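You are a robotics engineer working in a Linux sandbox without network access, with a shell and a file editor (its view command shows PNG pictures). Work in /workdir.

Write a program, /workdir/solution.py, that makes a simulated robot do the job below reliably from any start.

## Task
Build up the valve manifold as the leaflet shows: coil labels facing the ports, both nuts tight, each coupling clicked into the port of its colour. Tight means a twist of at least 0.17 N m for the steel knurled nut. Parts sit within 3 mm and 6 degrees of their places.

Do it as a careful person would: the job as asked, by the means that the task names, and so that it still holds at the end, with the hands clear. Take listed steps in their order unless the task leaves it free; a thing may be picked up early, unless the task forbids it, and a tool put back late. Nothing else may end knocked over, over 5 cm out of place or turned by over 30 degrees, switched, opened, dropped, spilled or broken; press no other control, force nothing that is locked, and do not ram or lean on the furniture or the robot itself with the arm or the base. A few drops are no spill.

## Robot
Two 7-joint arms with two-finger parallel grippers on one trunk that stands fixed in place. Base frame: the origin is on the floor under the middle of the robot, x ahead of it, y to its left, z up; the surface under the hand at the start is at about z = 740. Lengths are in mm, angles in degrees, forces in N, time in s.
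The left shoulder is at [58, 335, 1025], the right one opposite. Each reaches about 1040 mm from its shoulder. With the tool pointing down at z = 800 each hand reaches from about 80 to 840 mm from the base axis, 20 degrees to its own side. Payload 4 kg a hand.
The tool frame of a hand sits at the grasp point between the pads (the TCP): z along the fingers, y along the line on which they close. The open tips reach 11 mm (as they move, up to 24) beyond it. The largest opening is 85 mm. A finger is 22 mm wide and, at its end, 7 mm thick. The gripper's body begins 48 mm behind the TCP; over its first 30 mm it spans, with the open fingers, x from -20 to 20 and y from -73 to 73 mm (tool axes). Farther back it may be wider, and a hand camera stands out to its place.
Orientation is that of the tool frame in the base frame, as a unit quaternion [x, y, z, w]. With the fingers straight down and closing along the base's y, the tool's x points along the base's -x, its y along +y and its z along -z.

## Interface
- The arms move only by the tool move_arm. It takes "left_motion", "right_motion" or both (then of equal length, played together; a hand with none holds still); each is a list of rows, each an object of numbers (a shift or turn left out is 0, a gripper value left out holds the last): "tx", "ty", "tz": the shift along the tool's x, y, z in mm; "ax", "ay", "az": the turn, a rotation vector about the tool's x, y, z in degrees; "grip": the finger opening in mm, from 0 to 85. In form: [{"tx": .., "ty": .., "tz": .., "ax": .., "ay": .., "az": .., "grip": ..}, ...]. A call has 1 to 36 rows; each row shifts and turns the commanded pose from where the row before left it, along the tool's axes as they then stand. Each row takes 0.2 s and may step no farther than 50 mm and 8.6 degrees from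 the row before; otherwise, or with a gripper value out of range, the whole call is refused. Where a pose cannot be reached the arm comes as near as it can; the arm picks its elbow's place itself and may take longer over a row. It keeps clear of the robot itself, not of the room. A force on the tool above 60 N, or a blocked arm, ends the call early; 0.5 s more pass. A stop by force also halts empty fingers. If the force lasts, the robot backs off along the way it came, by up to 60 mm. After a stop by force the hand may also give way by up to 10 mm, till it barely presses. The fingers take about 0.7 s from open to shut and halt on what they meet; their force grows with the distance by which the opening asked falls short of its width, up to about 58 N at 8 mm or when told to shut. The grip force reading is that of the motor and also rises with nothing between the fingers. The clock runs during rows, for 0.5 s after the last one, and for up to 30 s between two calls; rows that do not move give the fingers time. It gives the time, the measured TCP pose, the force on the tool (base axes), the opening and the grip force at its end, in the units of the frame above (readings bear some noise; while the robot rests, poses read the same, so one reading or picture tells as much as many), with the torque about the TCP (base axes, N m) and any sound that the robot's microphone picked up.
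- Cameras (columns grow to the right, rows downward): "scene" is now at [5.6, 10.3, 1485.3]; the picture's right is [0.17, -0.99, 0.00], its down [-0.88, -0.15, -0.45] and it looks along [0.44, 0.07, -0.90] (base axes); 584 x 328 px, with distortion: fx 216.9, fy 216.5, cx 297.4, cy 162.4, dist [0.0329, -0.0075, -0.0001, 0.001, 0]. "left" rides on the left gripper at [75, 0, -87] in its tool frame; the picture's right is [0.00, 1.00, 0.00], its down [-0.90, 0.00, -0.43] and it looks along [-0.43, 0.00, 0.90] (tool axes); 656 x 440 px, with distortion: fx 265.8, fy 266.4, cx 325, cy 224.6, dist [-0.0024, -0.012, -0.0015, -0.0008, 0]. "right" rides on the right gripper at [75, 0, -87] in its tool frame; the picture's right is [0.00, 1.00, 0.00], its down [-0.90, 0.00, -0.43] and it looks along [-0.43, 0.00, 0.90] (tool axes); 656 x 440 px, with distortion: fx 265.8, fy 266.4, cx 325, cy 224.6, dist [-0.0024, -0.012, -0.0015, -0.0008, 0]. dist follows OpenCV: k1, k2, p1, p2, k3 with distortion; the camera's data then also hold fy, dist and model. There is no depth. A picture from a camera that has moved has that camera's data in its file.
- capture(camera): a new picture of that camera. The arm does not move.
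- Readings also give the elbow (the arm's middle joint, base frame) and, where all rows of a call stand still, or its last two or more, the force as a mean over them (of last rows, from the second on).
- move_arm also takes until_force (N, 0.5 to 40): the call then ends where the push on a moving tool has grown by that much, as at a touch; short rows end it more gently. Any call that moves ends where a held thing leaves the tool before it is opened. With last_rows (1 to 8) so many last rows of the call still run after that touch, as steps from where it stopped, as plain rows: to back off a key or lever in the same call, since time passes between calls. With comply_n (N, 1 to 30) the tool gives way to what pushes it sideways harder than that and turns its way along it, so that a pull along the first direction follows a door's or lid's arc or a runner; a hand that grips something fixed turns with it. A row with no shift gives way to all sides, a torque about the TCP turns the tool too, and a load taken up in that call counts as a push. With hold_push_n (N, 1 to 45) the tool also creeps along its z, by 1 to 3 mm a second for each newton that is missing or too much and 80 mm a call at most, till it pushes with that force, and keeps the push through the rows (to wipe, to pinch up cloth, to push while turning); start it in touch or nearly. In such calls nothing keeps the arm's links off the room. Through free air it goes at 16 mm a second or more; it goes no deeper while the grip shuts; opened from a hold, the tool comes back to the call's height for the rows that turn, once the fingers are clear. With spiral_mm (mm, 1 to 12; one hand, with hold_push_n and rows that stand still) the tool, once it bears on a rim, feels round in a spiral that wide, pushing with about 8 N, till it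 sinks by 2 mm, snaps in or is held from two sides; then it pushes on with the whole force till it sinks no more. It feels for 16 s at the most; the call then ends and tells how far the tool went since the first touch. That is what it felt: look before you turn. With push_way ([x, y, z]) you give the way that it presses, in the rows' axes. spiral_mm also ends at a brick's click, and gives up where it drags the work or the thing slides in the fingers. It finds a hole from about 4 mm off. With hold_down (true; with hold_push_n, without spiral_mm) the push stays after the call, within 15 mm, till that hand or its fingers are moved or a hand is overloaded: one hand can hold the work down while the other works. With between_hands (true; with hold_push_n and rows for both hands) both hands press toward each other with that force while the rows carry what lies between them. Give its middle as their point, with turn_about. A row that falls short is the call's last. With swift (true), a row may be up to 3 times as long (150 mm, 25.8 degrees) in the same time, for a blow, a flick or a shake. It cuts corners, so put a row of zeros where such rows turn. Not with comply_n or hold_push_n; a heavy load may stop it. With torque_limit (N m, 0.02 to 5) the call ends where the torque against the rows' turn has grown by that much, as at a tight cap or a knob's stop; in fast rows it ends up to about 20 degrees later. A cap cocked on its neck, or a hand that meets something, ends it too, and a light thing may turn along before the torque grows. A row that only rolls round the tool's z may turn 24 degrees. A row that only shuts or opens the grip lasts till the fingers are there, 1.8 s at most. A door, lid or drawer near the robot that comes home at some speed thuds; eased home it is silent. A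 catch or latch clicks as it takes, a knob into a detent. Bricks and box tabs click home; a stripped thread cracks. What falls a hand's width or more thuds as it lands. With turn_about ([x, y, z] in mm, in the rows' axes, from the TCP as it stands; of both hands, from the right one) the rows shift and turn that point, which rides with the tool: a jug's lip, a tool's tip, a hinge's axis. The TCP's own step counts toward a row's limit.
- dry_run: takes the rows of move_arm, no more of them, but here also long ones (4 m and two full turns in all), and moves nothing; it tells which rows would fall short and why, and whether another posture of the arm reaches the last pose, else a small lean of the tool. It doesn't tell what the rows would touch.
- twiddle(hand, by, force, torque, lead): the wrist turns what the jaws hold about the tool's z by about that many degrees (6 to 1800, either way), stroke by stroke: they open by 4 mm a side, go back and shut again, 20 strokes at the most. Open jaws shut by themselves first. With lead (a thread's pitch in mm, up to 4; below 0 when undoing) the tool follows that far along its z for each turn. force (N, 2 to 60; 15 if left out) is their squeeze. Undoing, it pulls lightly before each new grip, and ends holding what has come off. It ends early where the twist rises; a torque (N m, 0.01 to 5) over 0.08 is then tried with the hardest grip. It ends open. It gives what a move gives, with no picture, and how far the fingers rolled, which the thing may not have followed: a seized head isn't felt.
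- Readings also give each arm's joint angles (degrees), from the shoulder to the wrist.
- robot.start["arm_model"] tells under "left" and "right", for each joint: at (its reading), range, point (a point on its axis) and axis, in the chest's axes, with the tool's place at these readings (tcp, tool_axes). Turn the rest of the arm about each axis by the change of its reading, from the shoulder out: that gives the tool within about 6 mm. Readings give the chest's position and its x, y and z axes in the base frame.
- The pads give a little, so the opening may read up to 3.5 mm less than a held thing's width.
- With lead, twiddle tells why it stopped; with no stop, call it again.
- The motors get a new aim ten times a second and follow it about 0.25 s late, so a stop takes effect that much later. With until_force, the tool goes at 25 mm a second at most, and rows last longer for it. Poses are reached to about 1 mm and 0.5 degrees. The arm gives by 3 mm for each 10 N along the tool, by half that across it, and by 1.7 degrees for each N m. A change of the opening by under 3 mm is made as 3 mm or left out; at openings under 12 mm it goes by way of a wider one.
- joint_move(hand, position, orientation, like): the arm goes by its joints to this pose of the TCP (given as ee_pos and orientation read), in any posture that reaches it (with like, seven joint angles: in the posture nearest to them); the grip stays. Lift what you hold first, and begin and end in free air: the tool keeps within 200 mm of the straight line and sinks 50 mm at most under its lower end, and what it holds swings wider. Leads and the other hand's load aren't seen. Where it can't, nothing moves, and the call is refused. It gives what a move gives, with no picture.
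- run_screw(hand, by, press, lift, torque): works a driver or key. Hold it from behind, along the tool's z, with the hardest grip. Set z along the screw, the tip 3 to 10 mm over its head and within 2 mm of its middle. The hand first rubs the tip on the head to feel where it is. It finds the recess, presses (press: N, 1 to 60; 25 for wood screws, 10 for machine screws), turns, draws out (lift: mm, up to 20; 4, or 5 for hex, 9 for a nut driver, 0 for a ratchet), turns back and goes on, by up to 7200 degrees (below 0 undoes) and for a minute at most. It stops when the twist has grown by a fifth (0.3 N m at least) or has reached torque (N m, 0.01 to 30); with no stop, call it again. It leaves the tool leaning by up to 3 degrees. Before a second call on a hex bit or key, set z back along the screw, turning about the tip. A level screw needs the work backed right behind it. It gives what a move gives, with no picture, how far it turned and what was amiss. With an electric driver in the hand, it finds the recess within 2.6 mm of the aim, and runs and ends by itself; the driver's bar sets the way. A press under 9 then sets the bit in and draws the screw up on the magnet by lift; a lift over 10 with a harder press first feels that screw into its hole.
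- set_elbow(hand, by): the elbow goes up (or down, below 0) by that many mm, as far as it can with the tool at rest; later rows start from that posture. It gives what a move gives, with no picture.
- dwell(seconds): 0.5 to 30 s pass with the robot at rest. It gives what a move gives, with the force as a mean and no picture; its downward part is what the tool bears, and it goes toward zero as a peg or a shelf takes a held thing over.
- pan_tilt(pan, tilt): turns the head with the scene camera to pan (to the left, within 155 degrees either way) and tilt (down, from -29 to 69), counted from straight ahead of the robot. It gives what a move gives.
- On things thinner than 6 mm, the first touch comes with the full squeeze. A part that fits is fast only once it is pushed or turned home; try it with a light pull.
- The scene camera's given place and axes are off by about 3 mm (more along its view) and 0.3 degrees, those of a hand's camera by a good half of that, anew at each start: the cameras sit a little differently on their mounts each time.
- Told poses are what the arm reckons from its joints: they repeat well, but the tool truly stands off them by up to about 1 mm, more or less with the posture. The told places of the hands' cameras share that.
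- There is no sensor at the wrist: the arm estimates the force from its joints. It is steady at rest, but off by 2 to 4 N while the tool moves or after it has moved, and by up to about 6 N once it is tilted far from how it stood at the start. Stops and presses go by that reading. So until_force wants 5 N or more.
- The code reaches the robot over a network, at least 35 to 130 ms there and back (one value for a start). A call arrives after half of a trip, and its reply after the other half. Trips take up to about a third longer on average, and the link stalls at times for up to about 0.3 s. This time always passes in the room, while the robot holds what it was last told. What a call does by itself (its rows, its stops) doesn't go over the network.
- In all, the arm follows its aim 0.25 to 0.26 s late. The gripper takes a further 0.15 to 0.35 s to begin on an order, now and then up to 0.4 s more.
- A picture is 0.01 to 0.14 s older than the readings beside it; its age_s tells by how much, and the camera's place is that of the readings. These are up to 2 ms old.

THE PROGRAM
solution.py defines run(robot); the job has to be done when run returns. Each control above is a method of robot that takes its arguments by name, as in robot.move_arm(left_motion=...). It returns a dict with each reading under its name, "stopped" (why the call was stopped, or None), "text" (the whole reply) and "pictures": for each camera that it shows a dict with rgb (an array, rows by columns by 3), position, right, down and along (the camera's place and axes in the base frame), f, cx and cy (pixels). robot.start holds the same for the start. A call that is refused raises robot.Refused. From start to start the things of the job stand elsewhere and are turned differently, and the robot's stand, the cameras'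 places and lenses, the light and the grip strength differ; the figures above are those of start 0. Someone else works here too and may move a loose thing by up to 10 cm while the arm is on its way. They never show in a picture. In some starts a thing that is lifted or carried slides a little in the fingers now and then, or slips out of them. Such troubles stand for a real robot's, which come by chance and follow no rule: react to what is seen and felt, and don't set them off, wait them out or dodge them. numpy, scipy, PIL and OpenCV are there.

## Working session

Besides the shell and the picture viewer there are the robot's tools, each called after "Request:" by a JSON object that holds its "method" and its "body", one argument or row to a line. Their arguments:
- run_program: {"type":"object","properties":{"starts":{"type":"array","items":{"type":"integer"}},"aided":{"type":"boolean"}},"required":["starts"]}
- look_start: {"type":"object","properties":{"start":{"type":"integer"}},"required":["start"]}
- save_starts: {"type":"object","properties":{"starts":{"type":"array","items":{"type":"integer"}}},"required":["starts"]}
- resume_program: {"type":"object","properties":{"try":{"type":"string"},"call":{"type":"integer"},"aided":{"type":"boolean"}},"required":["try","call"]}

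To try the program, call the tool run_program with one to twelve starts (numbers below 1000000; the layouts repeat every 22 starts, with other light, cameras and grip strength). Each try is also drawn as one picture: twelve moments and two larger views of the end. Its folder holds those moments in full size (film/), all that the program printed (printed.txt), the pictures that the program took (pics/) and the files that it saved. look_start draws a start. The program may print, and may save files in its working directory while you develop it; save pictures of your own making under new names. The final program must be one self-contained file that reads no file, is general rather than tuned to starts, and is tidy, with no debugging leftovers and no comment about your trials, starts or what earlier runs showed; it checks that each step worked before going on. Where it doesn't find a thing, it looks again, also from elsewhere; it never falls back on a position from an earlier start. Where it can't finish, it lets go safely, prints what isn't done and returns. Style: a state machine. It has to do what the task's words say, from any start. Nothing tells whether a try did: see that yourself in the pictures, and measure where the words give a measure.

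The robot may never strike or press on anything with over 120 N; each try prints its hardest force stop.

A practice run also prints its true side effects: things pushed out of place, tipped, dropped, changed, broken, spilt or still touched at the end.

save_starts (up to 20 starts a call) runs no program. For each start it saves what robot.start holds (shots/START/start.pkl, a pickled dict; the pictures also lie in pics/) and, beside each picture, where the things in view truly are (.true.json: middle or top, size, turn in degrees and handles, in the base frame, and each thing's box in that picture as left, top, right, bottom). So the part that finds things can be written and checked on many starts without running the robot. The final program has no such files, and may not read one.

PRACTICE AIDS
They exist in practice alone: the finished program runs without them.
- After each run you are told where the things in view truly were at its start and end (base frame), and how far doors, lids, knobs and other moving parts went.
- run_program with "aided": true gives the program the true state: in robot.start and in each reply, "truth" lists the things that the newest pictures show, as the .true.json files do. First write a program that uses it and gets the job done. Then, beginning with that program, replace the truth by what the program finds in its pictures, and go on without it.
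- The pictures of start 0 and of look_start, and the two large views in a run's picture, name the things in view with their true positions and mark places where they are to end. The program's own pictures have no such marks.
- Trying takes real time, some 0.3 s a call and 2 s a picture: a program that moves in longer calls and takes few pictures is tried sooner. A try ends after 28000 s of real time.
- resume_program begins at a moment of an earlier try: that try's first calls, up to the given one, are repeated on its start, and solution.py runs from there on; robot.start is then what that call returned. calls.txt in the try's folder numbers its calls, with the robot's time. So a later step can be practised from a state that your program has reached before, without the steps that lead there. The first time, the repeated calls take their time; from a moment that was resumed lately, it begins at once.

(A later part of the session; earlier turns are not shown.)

View /workdir/view/a.png

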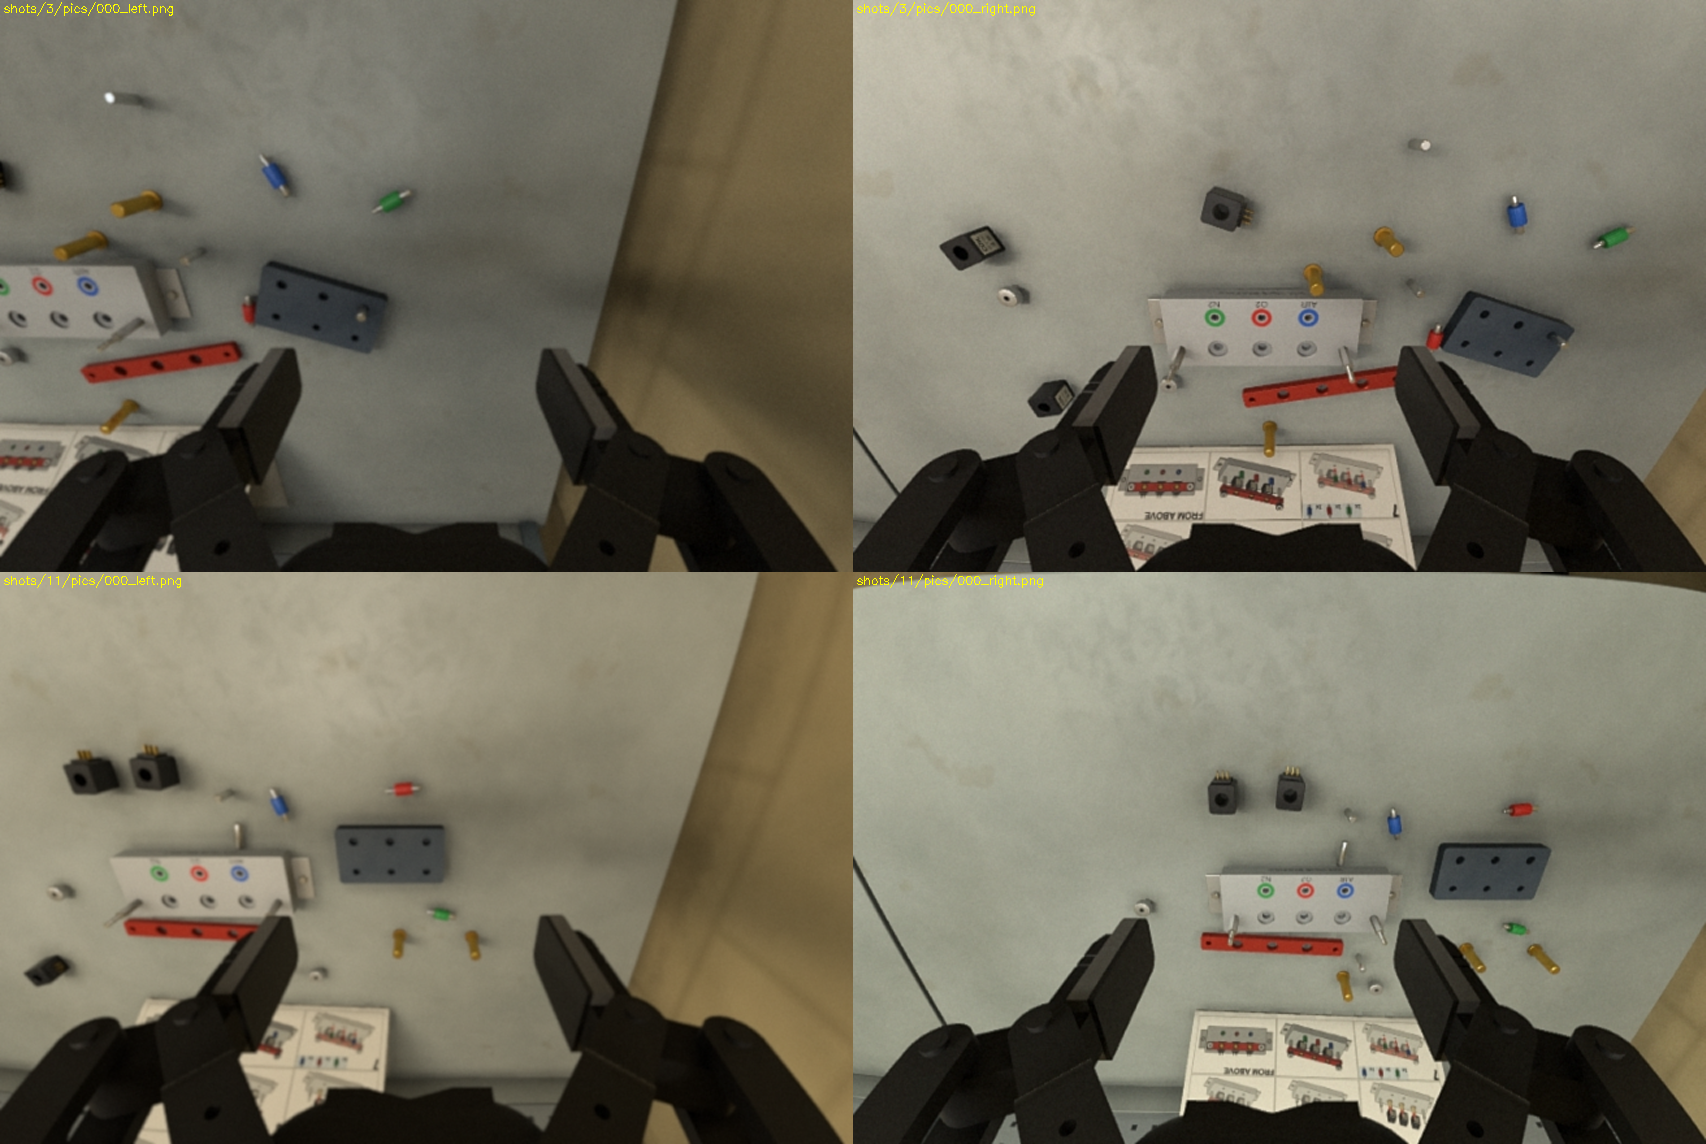

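View /workdir/view/b.png

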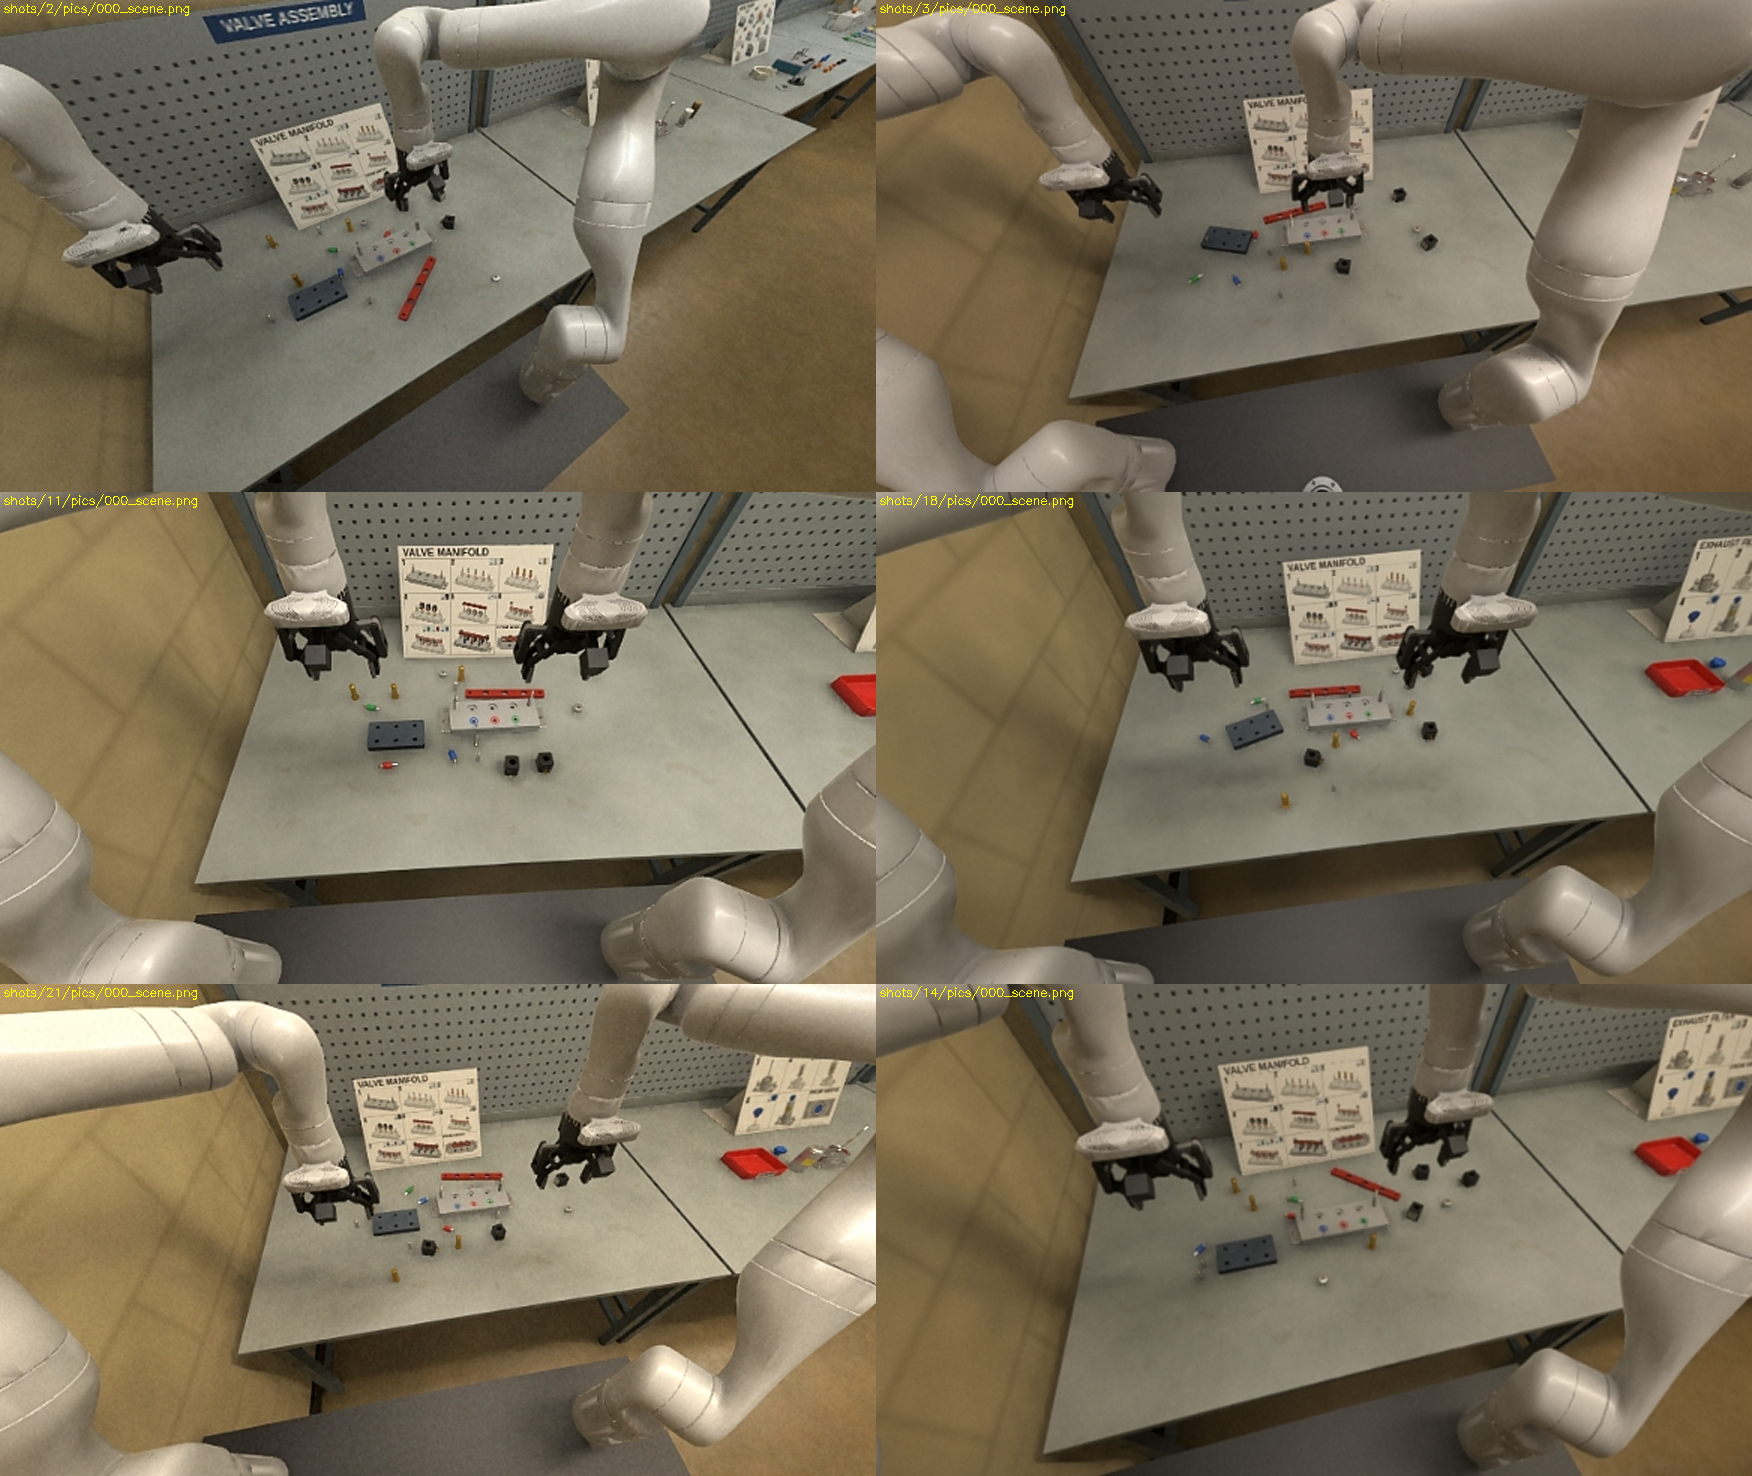

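```bash
cd /workdir; cat > dev/x0.py <<'E'
import numpy as np, cv2, time, pickle
from scipy.spatial.transform import Rotation as Rot
DOWN=np.diag([-1.,1,-1])
CAM_P=np.array([75.,0,-87]); CAM_R=np.array([[0,1,0],[-.9036,0,-.4285],[-.4285,0,.9036]]).T
def Rz(a): return Rot.from_euler('z',a,degrees=True).as_matrix()
def Ry(a): return Rot.from_euler('y',a,degrees=True).as_matrix()
def Rx(a): return Rot.from_euler('x',a,degrees=True).as_matrix()
class X:
    def __init__(s,robot): s.r=robot; s.last=robot.start
    def pose(s,h): return np.array(s.last[h+'_ee_pos']),Rot.from_quat(s.last[h+'_orientation']).as_matrix()
    def rows(s,h,p,R,step=45,grip=None,p0=None,R0=None):
        if p0 is None: p0,R0=s.pose(h)
        rv=Rot.from_matrix(R0.T@R).as_rotvec(degrees=True)
        n=int(max(1,np.ceil(np.linalg.norm(p-p0)/step),np.ceil(np.linalg.norm(rv)/8.3)))
        out=[];Rc=R0
        for i in range(n):
            t=Rc.T@(p-p0)/n; a=rv/n
            d=dict(tx=t[0],ty=t[1],tz=t[2],ax=a[0],ay=a[1],az=a[2]); d={k:float(v) for k,v in d.items()}
            if grip is not None: d['grip']=grip
            out.append(d); Rc=Rc@Rot.from_rotvec(a,degrees=True).as_matrix()
        return out
    def call(s,h,rows,**k):
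        t=time.time()
        s.last=s.r.move_arm(**{h+'_motion':rows},**k)
        L=s.last
        print(f"  t={L['time']} {h} pos={L[h+'_ee_pos']} q={L[h+'_orientation']} F={L[h+'_contact_force']} T={L[h+'_ft_torque']} open={L[h+'_opening']} gf={L[h+'_gripper_force']} j={L[h+'_joint angles']} stop={L['stopped']} pics={list(L.get('pictures',{}))} real={time.time()-t:.1f}", {k:v for k,v in L.items() if 'sound' in k})
        return L
    def go(s,h,p,R,step=45,grip=None,**k):
        p=np.array(p,float); print('go',h,p.round(1))
        rows=s.rows(h,p,R,step,grip)
        for i in range(0,len(rows),36):
            L=s.call(h,rows[i:i+36],**k)
            if L['stopped']: break
        return L
    def view(s,h,target,dist,yaw,pitch,**k):
        # pitch: camera's lean from straight down, toward +x turned by yaw
        R=Rz(yaw)@Ry(-(pitch-25.37))@DOWN
        cam=np.array(target,float)-dist*(R@CAM_R[:,2])
        s.go(h,cam-R@CAM_P,R,**k)
        return s.snap(h)
    def snap(s,h):
        t=time.time(); L=s.r.capture(camera=h); print('  snap',time.time()-t); return L['pictures'][h]
E
cat dev/x0.py > solution.py; cat >> solution.py <<'E'
def run(robot):
    x=X(robot)
    print([a for a in dir(robot) if not a.startswith('_')])
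    print(robot.start.get('truth'))
    x.go('left',[400,400,1050],DOWN)
    print(x.last['text']); print(x.last.keys())
    x.view('right',[950,-110,880],330,0,65)
    for z,xx in ((960,985),(870,950)):
      for y in (20,-110,-240):
        x.view('right',[xx,y,z],190,0,65)
    for y in (-240,-110,20):
        x.view('right',[920,y,800],200,0,45)
    x.go('right',[600,-110,950],DOWN)
    x.view('right',[600,-110,780],200,0,0)
    x.view('right',[600,-110,780],220,0,45)
    x.go('right',[500,-110,950],DOWN)
    x.view('right',[430,-50,750],190,0,25)
    x.view('right',[458,-354,758],170,0,25)
    x.view('right',[458,-354,758],170,60,45)
    x.view('right',[631,-475,748],160,0,45)
    x.view('left',[464,305,748],150,0,25)
    x.view('left',[650,170,748],170,0,25)
E
```

```text
(no output)
```

Request:
{"method": "run_program", "body": {
  "starts": [0],
  "aided": true
}}

```text
start 0: the program ran to its end; ended at 46 s after 39 calls; force stops 0; side effects: none; picture: runs/004_start0/film.png
truly, at the start (base frame, mm): valve plunger middle [488.0, -152.0, 758.0], turned 24.0 degrees; brass core tube middle [417.0, 117.0, 765.0], turned 82.0 degrees; black solenoid coil middle [652.0, -322.0, 758.0], turned -7.0 degrees; valve plunger middle [625.0, 49.0, 758.0], turned 47.0 degrees; brass core tube middle [427.0, 0.0, 765.0], turned 38.0 degrees; black solenoid coil middle [458.0, -354.0, 758.0], turned 10.0 degrees; valve plunger middle [519.0, -90.0, 758.0], turned -125.0 degrees; brass core tube middle [472.0, 33.0, 765.0], turned 2.0 degrees; black solenoid coil middle [421.0, -99.0, 758.0], turned 101.0 degrees; red clamp bar middle [736.0, -33.0, 746.0], turned -91.0 degrees; blue outlet coupling middle [675.0, 199.0, 748.0], turned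 142.0 degrees; red outlet coupling middle [624.0, 133.0, 748.0], turned -93.0 degrees; green outlet coupling middle [464.0, 305.0, 748.0], turned -61.0 degrees; steel knurled nut middle [479.0, -28.0, 748.0], turned 47.0 degrees; steel knurled nut middle [631.0, -475.0, 748.0], turned 13.0 degrees; valve parts holder middle [555.0, 145.0, 749.0], turned -90.0 degrees
truly, at the end (base frame, mm): brass core tube middle [417.0, 117.0, 765.0], turned 82.0 degrees; black solenoid coil middle [652.0, -322.0, 758.0], turned -7.0 degrees; valve plunger middle [625.0, 49.0, 758.0], turned 47.0 degrees; brass core tube middle [427.0, 0.0, 765.0], turned 38.0 degrees; black solenoid coil middle [458.0, -354.0, 758.0], turned 10.0 degrees; brass core tube middle [472.0, 33.0, 765.0], turned 2.0 degrees; black solenoid coil middle [421.0, -99.0, 758.0], turned 101.0 degrees; red clamp bar middle [736.0, -33.0, 746.0], turned -91.0 degrees; blue outlet coupling middle [675.0, 199.0, 748.0], turned 142.0 degrees; red outlet coupling middle [624.0, 133.0, 748.0], turned -93.0 degrees; green outlet coupling middle [464.0, 305.0, 748.0], turned -61.0 degrees; steel knurled nut middle [479.0, -28.0, 748.0], turned 47.0 degrees; steel knurled nut middle [631.0, -475.0, 748.0], turned 13.0 degrees; valve parts holder middle [555.0, 145.0, 749.0], turned -90.0 degrees; manifold leaflet middle [912.0, -145.0, 873.0], turned -90.0 degrees
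 1.0, 0.002, -0.001] F=[0.2, -0.6, -1.0] T=[0.28, 0.06, 0.17] open=85.2 gf=0.2 j=[9.4, 44.5, -27.1, 62.4, 18.8, 77.2, 146.4] stop=None pics=[] real=1.3 {}
go right [ 630.5 -110.   869.3]
  t=26.5 right pos=[626.2, -110.0, 879.0] q=[0.003, 0.981, 0.001, -0.193] F=[0.6, 1.7, 1.5] T=[0.09, 0.01, 0.03] open=85.2 gf=0.1 j=[15.7, 75.1, -25.3, 11.0, 15.8, 115.7, 157.0] stop=None pics=[] real=1.1 {}
  snap 0.5597920417785645
go right [ 544.3 -110.   878.8]
  t=28.8 right pos=[545.0, -111.2, 878.8] q=[-0.002, 0.986, -0.001, 0.169] F=[0.3, 0.1, -0.1] T=[0.0, 0.07, 0.21] open=85.2 gf=0.1 j=[15.8, 32.3, -20.4, 102.6, 37.7, 35.5, 119.6] stop=None pics=[] real=1.0 {}
  snap 0.42592930793762207
go right [ 500. -110.  950.]
  t=30.8 right pos=[499.9, -108.9, 949.0] q=[0.001, 1.0, 0.001, 0.0] F=[-1.0, 1.9, 0.5] T=[-0.19, -0.18, 0.19] open=85.2 gf=0.2 j=[6.7, 33.6, -32.7, 84.5, 18.8, 67.4, 137.7] stop=None pics=[] real=0.8 {}
go right [424.1 -50.  834.7]
  t=32.9 right pos=[423.8, -50.4, 836.0] q=[0.001, 1.0, 0.001, -0.002] F=[0.2, 0.4, -0.2] T=[0.18, -0.03, 0.08] open=85.2 gf=0.0 j=[18.1, 38.7, -29.5, 100.2, 24.3, 47.7, 121.1] stop=None pics=[] real=0.9 {}
  snap 0.5351395606994629
go right [ 460.6 -354.   824.6]
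  t=35.6 right pos=[460.9, -353.2, 825.2] q=[0.0, 1.0, -0.003, -0.005] F=[1.3, 2.1, -0.5] T=[-0.07, 0.31, 0.05] open=85.2 gf=0.1 j=[-24.2, 34.9, -30.1, 111.4, 26.4, 41.2, 158.2] stop=None pics=[] real=1.2 {}
  snap 0.43477392196655273
go right [ 447.8 -371.6  821.5]
  t=39.8 right pos=[448.0, -370.6, 821.6] q=[-0.472, 0.867, 0.081, 0.14] F=[1.5, 1.8, 0.8] T=[-0.2, 0.27, 0.15] open=85.2 gf=0.0 j=[-50.4, 110.1, -132.3, 120.6, 89.6, 117.5, 174.9] stop=None pics=[] real=1.7 {}
  snap 0.5179805755615234
go right [ 617.7 -475.   804.4]
  t=41.7 right pos=[619.3, -475.7, 804.5] q=[0.0, 0.985, 0.003, 0.171] F=[-1.2, 0.3, -0.6] T=[-0.09, -0.13, 0.14] open=85.2 gf=0.1 j=[-53.0, 97.8, -111.0, 97.7, 108.3, 96.4, 141.0] stop=None pics=[] real=0.9 {}
  snap 0.4064207077026367
go left [475.  305.  796.5]
  t=43.9 left pos=[475.0, 304.4, 796.0] q=[0.0, 1.0, 0.0, -0.004] F=[0.0, -1.4, 0.7] T=[0.04, 0.18, 0.08] open=85.2 gf=0.0 j=[-27.1, 45.8, -46.8, 109.6, 46.3, 46.2, 134.3] stop=None pics=[] real=0.9 {}
  snap 0.40737152099609375
go left [652.6 170.  814.6]
  t=46.2 left pos=[653.6, 171.6, 815.5] q=[0.0, 1.0, 0.0, -0.002] F=[0.7, -2.1, 0.2] T=[0.16, 0.07, 0.0] open=85.2 gf=0.0 j=[-3.8, 61.7, -45.4, 63.5, 41.6, 70.2, 141.2] stop=None pics=[] real=1.0 {}
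  snap 0.49858736991882324
```

```bash
cd /workdir; ls runs/004_start0 runs/004_start0/pics | head -80; cut -c1-900 runs/004_start0/printed.txt | head -70; cat runs/004_start0/calls.txt | head -5 | cut -c1-300
```

```text
runs/004_start0:
calls.txt
film
film.png
pics
printed.txt
solution.py

runs/004_start0/pics:
000_left.json
000_left.png
000_right.json
000_right.png
000_scene.json
000_scene.png
003_right.json
003_right.png
006_right.json
006_right.png
008_right.json
008_right.png
010_right.json
010_right.png
013_right.json
013_right.png
015_right.json
015_right.png
017_right.json
017_right.png
019_right.json
019_right.png
022_right.json
022_right.png
024_right.json
024_right.png
028_right.json
028_right.png
030_right.json
030_right.png
034_right.json
034_right.png
036_right.json
036_right.png
039_right.json
039_right.png
041_right.json
041_right.png
043_left.json
043_left.png
046_left.json
046_left.png
['Refused', 'start']
[{'name': 'valve plunger', 'centre': [488.0, -152.0, 758.0], 'size': [10.0, 10.0, 36.0], 'yaw': 24.0, 'tilt': 0, 'foot_top_z': [740.0, 776.0]}, {'name': 'brass core tube', 'centre': [417.0, 117.0, 765.0], 'size': [22.0, 21.0, 50.0], 'yaw': 82.0, 'tilt': 0, 'foot_top_z': [740.0, 790.0]}, {'name': 'black solenoid coil', 'centre': [652.0, -322.0, 758.0], 'size': [32.0, 49.0, 36.0], 'yaw': -7.0, 'tilt': 0, 'foot_top_z': [740.0, 776.0]}, {'name': 'valve plunger', 'centre': [625.0, 49.0, 758.0], 'size': [10.0, 10.0, 36.0], 'yaw': 47.0, 'tilt': 0, 'foot_top_z': [740.0, 776.0]}, {'name': 'brass core tube', 'centre': [427.0, 0.0, 765.0], 'size': [22.0, 21.0, 50.0], 'yaw': 38.0, 'tilt': 0, 'foot_top_z': [740.0, 790.0]}, {'name': 'black solenoid coil', 'centre': [458.0, -354.0, 758.0], 'size': [32.0, 49.0, 36.0], 'yaw': 10.0, 'tilt': 0, 'foot_top_z': [740.0,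 776.0]}, {'name': 'valve plunger', 'cent
go left [ 400.  400. 1050.]
  t=1.7 left pos=[399.5, 399.8, 1050.2] q=[0.0, 1.0, 0.0, 0.0] F=[0.8, 0.7, 0.1] T=[-0.31, 0.03, 0.0] open=85.2 gf=0.0 j=[-65.9, 15.4, -67.6, 98.1, 14.6, 76.3, 175.6] stop=None pics=[] real=0.8 {}
time: 1.7
left_ee_pos: [399.5, 399.8, 1050.2]
left_orientation: [0.0, 1.0, 0.0, 0.0]
left_contact_force: [0.8, 0.7, 0.1]
left_ft_torque: [-0.31, 0.03, 0.0]
left_opening: 85.2
left_gripper_force: 0.0
left_joint angles: [-65.9, 15.4, -67.6, 98.1, 14.6, 76.3, 175.6]
left_elbow: [95.0, 429.9, 1432.2]
right_ee_pos: [507.6, -193.8, 1045.9]
right_orientation: [0.0, 1.0, 0.0, 0.0]
right_contact_force: [0.2, -0.1, 0.7]
right_ft_torque: [0.02, 0.01, 0.14]
right_opening: 85.2
right_gripper_force: 0.0
right_joint angles: [-10.8, 28.8, -45.9, 77.4, 20.4, 82.2, 145.7]
right_elbow: [254.0, -374.0, 1395.9]
left joints allow a turn about the tool's z of: [50.0, -360.0]
chest position: [-0.0, -0.0, 1024.9]
chest axes: [[1.0, 0.0001, 0.0], [-0.0001, 1.0, 0.0], [0.0, 0.0, 1.0]]
head pan, tilt: [9.5, 63.6]
dict_keys(['stopped', 'text', 'time', 'left_ee_pos', 'left_orientation', 'left_contact_force', 'left_ft_torque', 'left_opening', 'left_gripper_force', 'left_joint angles', 'left_elbow', 'right_ee_pos', 'right_orientation', 'right_contact_force', 'right_ft_torque', 'right_opening', 'right_gripper_force', 'right_joint angles', 'right_elbow', "left joints allow a turn about the tool's z of", 'chest position', 'chest axes', 'head pan, tilt', 'truth', 'pictures'])
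go right [ 764.2 -110.  1000.3]
  t=3.8 right pos=[763.8, -109.5, 1000.3] q=[0.001, 0.942, 0.001, 0.335] F=[-1.4, 2.6, -1.5] T=[-0.26, -0.4, 0.14] open=85.2 gf=0.0 j=[8.6, 41.6, -28.3, 72.2, 53.4, 43.0, 123.3] stop=None pics=[] real=1.0 {}
  snap 0.479478120803833
go right [ 926.    20.  1021.1]
  t=6.1 right pos=[883.7, -13.5, 1015.4] q=[-0.001, 0.939, 0.001, 0.344] F=[-0.3, 0.4, -1.0] T=[0.07, -0.47, 0.19] open=85.2 gf=0.0 j=[26.6, 72.1, -30.5, 1.1, 48.4, 70.8, 152.5] stop=None pics=[] real=1.1 {}
  snap 0.5081527233123779
go right [ 926.  -110.  1021.1]
  t=7.5 right pos=[915.1, -89.6, 1019.9] q=[-0.001, 0.939, 0.001, 0.344] F=[-1.6, 2.3, -0.2] T=[-0.27, -0.24, 0.04] open=85.2 gf=0.0 j=[19.6, 71.2, -30.0, 2.4, 43.8, 68.8, 158.7] stop=None pics=[] real=0.7 {}
  snap 0.37894535064697266
go right [ 926.  -240.  1021.1]
  t=9.8 right pos=[926.3, -238.3, 1020.8] q=[0.0, 0.941, 0.0, 0.339] F=[-2.6, 1.0, -1.1] T=[0.09, -0.6, 0.28] open=85.2 gf=0.0 j=[1.3, 61.9, -33.5, 26.3, 41.0, 57.5, 161.6] stop=None pics=[] real=1.0 {}
  snap 0.41854381561279297
go right [891.   20.  931.1]
  t=12.3 right pos=[889.8, 19.0, 930.7] q=[0.001, 0.94, 0.0, 0.342] F=[-1.5, -0.2, 0.0] T=[0.08, -0.4, 0.13] open=85.2 gf=0.1 j=[28.7, 78.7, -24.2, 1.2, 44.3, 65.4, 148.0] stop=None pics=[] real=1.2 {}
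  snap 0.48543691635131836
go right [ 891.  -110.   931.1]
  t=13.9 right pos=[893.2, -109.8, 931.8] q=[0.001, 0.941, -0.001, 0.338] F=[-1.9, 0.3, -1.0] T=[0.07, -0.39, 0.21] open=85.2 gf=0.1 j=[13.0, 61.9, -20.4, 40.6, 41.6, 45.7, 142.2] stop=None pics=[] real=0.9 {}
  snap 0.41024136543273926
go right [ 891.  -240.   931.1]
  t=15.2 right pos=[891.3, -239.9, 931.0] q=[-0.001, 0.941, 0.0, 0.338] F=[-0.3, 0.9, 0.6] T=[-0.13, -0.04, 0.12] open=85.2 gf=0.2 j=[-1.1, 56.8, -23.9, 53.2, 40.5, 37.2, 149.5] stop=None pics=[] real=0.7 {}
  snap 0.4012105464935303
go right [ 878.4 -240.   884.7]
  t=17.0 right pos=[877.4, -239.4, 883.9] q=[-0.001, 0.985, 0.001, 0.171] F=[-1.3, -0.3, 3.0] T=[0.09, -0.09, 0.23] open=85.2 gf=0.6 j=[6.6, 77.5, -29.8, 3.1, 32.1, 80.3, 172.0] stop=None pics=[] real=1.0 {}
  snap 0.41941118240356445
go right [ 878.4 -110.   884.7]
  t=19.2 right pos=[876.5, -219.8, 884.5] q=[0.0, 0.985, 0.0, 0.173] F=[-1.1, -0.4, 0.1] T=[0.27, -0.32, 0.3] open=85.2 gf=0.0 j=[8.4, 77.9, -28.2, 2.1, 31.2, 80.6, 170.7] stop=None pics=[] real=1.2 {}
  snap 0.4964175224304199
go right [878.4  20.  884.7]
  t=20.9 right pos=[875.0, -199.7, 884.9] q=[-0.001, 0.984, 0.001, 0.177] F=[-0.8, 0.4, -1.9] T=[0.04, -0.31, 0.13] open=85.2 gf=0.1 j=[9.5, 77.0, -27.8, 4.5, 31.4, 79.0, 168.4] stop=None pics=[] real=0.9 {}
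  snap 0.4107959270477295
go right [ 600. -110.  950.]
  t=24.1 right pos=[600.2, -110.6, 949.9] q=[-0.002, 1.0, 0.002, -0.001] F=[0.2, -0.6, -1.0] T=[0.28, 0.06, 0.17] open=85.2 gf=0.2 j=[9.4, 44.5, -27.1, 62.4, 18.8, 77.2, 146.4] stop=None pics=[] real=1.3 {}
go right [ 630.5 -110.   869.3]
  t=26.5 right pos=[626.2, -110.0, 879.0] q=[0.003, 0.981, 0.001, -0.193] F=[0.6, 1.7, 1.5] T=[0.09, 0.01, 0.03] open=85.2 gf=0.1 j=[15.7, 75.1, -25.3, 11.0, 15.8, 115.7, 157.0] stop=None pics=[] real=1.1 {}
  snap 0.5597920417785645
go right [ 544.3 -110.   878.8]
  t=28.8 right pos=[545.0, -111.2, 878.8] q=[-0.002, 0.986, -0.001, 0.169] F=[0.3, 0.1, -0.1] T=[0.0, 0.07, 0.21] open=85.2 gf=0.1 j=[15.8, 32.3, -20.4, 102.6, 37.7, 35.5, 119.6] stop=None pics=[] real=1.0 {}
  snap 0.42592930793762207
go right [ 500. -110.  950.]
  t=30.8 right pos=[499.9, -108.9, 949.0] q=[0.001, 1.0, 0.001, 0.0] F=[-1.0, 1.9, 0.5] T=[-0.19, -0.18, 0.19] open=85.2 gf=0.2 j=[6.7, 33.6, -32.7, 84.5, 18.8, 67.4, 137.7] stop=None pics=[] real=0.8 {}
go right [424.1 -50.  834.7]
  t=32.9 right pos=[423.8, -50.4, 836.0] q=[0.001, 1.0, 0.001, -0.002] F=[0.2, 0.4, -0.2] T=[0.18, -0.03, 0.08] open=85.2 gf=0.0 j=[18.1, 38.7, -29.5, 100.2, 24.3, 47.7, 121.1] stop=None pics=[] real=0.9 {}
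  snap 0.5351395606994629
go right [ 460.6 -354.   824.6]
1 1.7 s move_arm
2 3.8 s move_arm
3 3.9 s capture
4 6.1 s move_arm
5 6.1 s capture
```

View /workdir/runs/004_start0/film.png

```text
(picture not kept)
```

```bash
cd /workdir; python3 - <<'E'
import cv2,numpy as np
fs=['003','008','010','015','017','019']
ims=[cv2.resize(cv2.imread(f'runs/004_start0/pics/{f}_right.png')[::-1,::-1],None,fx=1.4,fy=1.4,interpolation=cv2.INTER_CUBIC) for f in fs]
cv2.imwrite('view/a.png',np.vstack([np.hstack(ims[i:i+2]) for i in (0,2,4)]))
E
```

```text
(no output)
```

View /workdir/view/a.png

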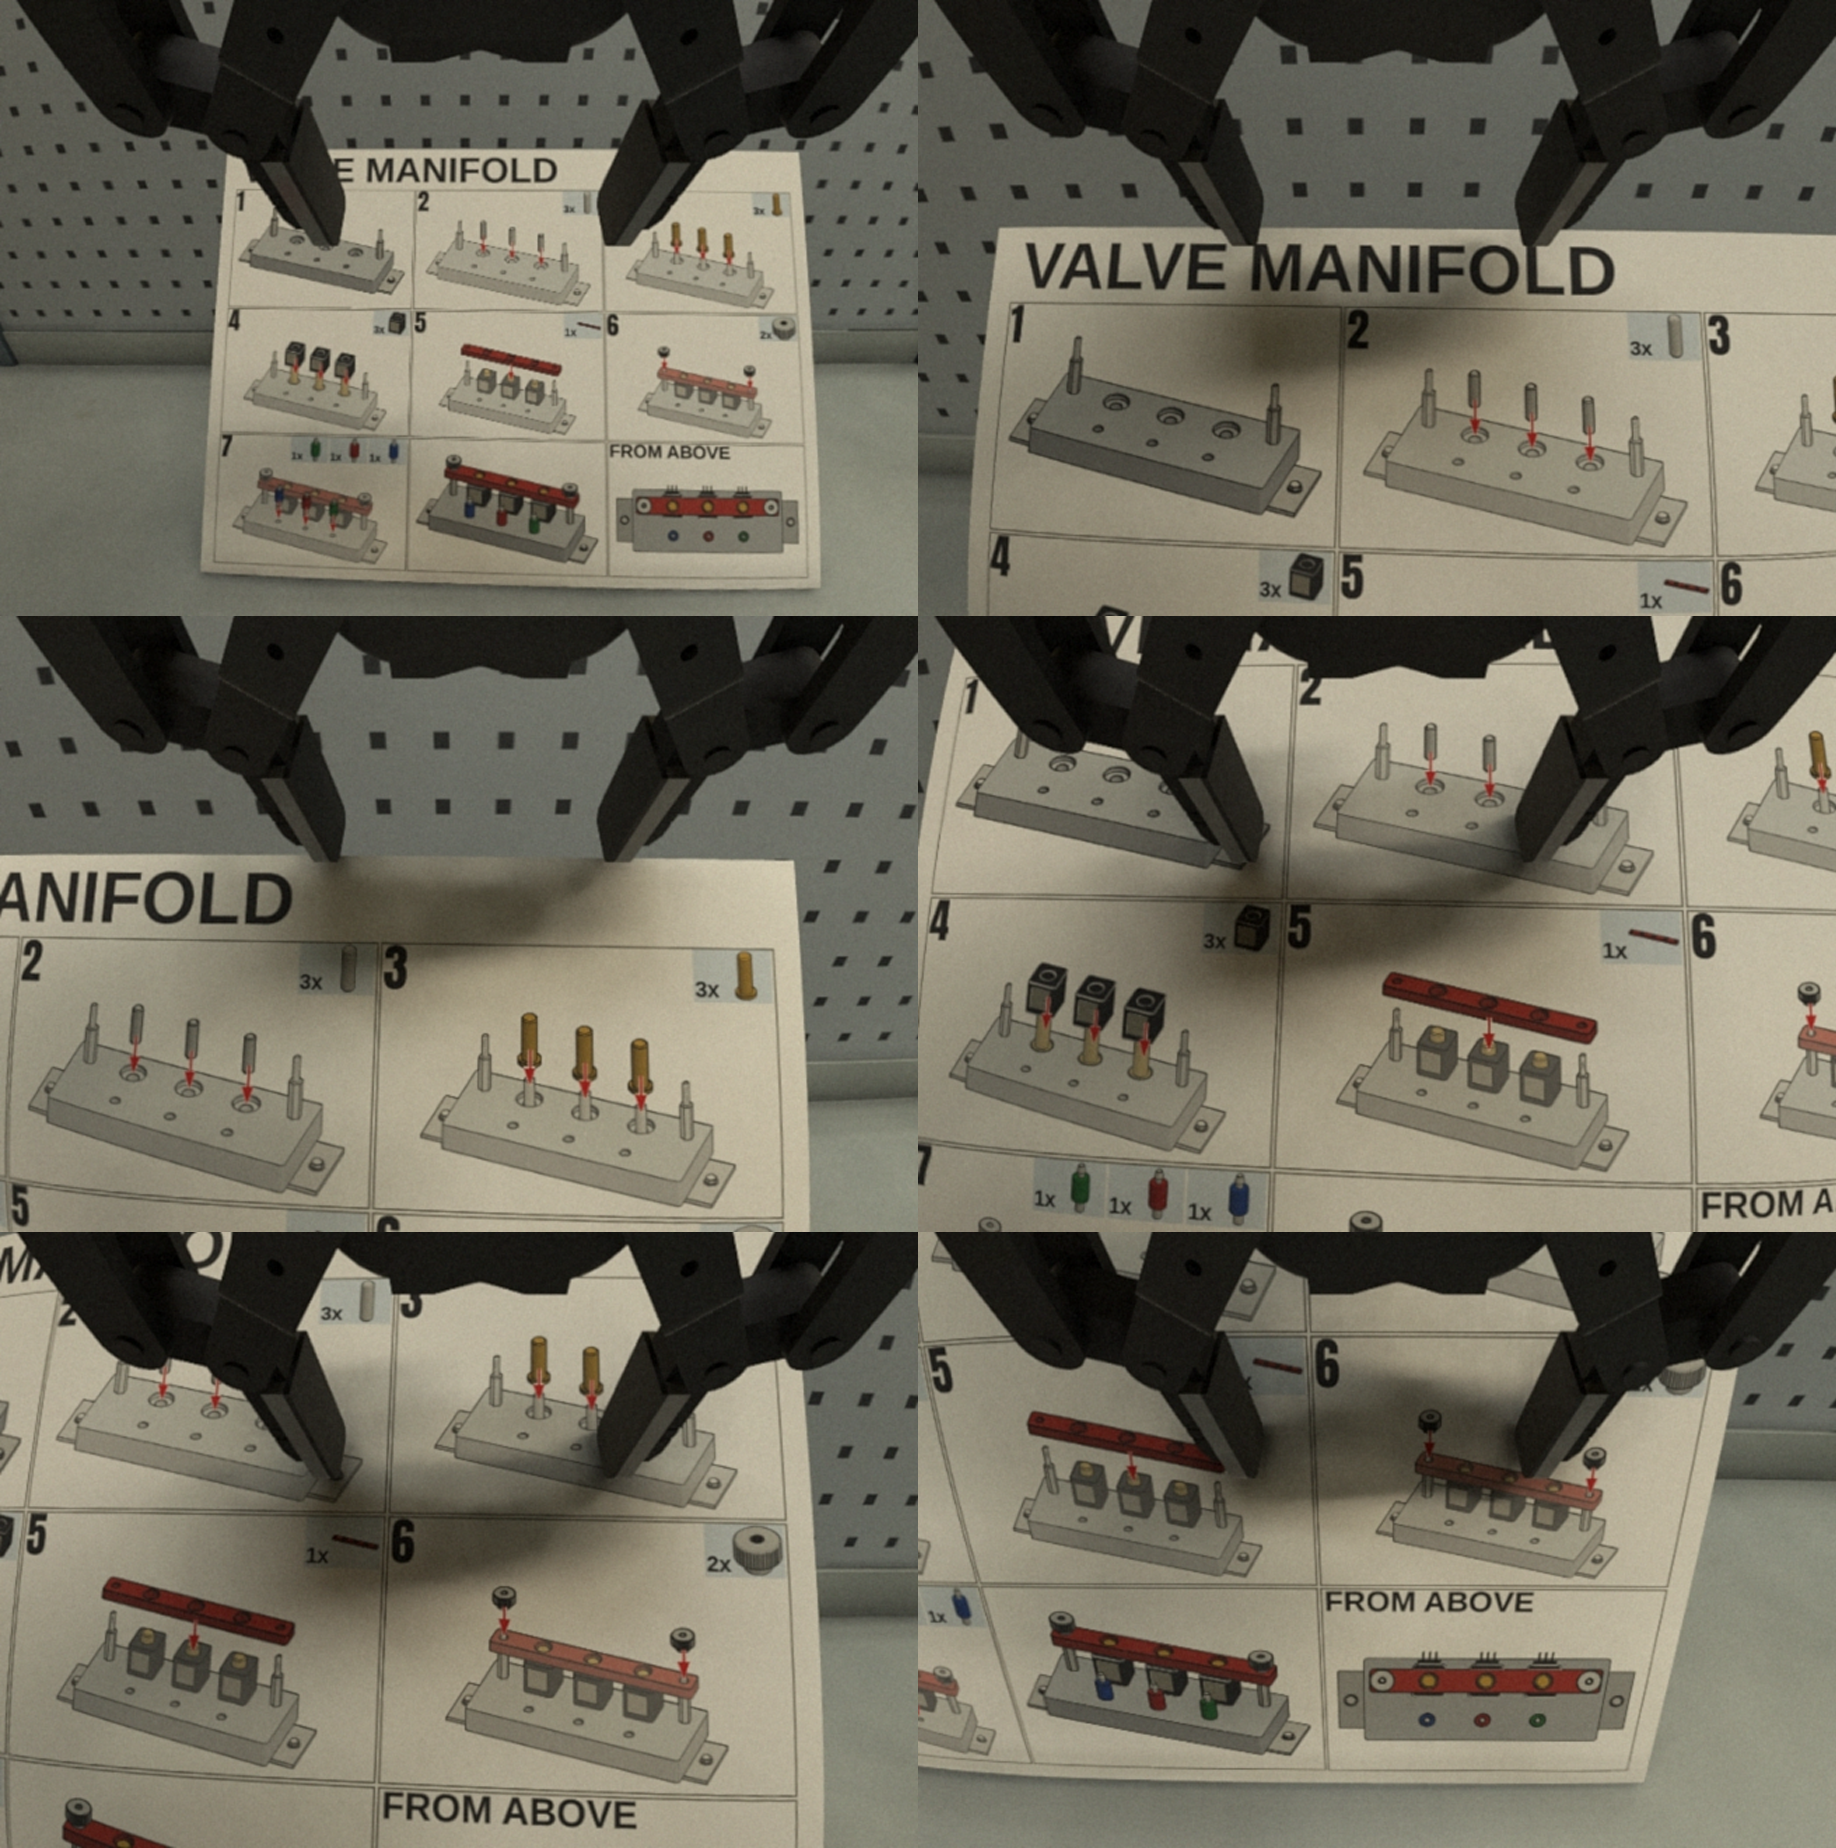

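```bash
cd /workdir; python3 - <<'E'
import cv2,numpy as np
fs=['028_right','030_right','034_right','039_right','043_left','046_left']
ims=[cv2.resize(cv2.imread(f'runs/004_start0/pics/{f}.png')[60:360,90:570][::-1,::-1],None,fx=1.9,fy=1.9,interpolation=cv2.INTER_CUBIC) for f in fs]
cv2.imwrite('view/a.png',np.vstack([np.hstack(ims[i:i+2]) for i in (0,2,4)]))
E
```

```text
(no output)
```

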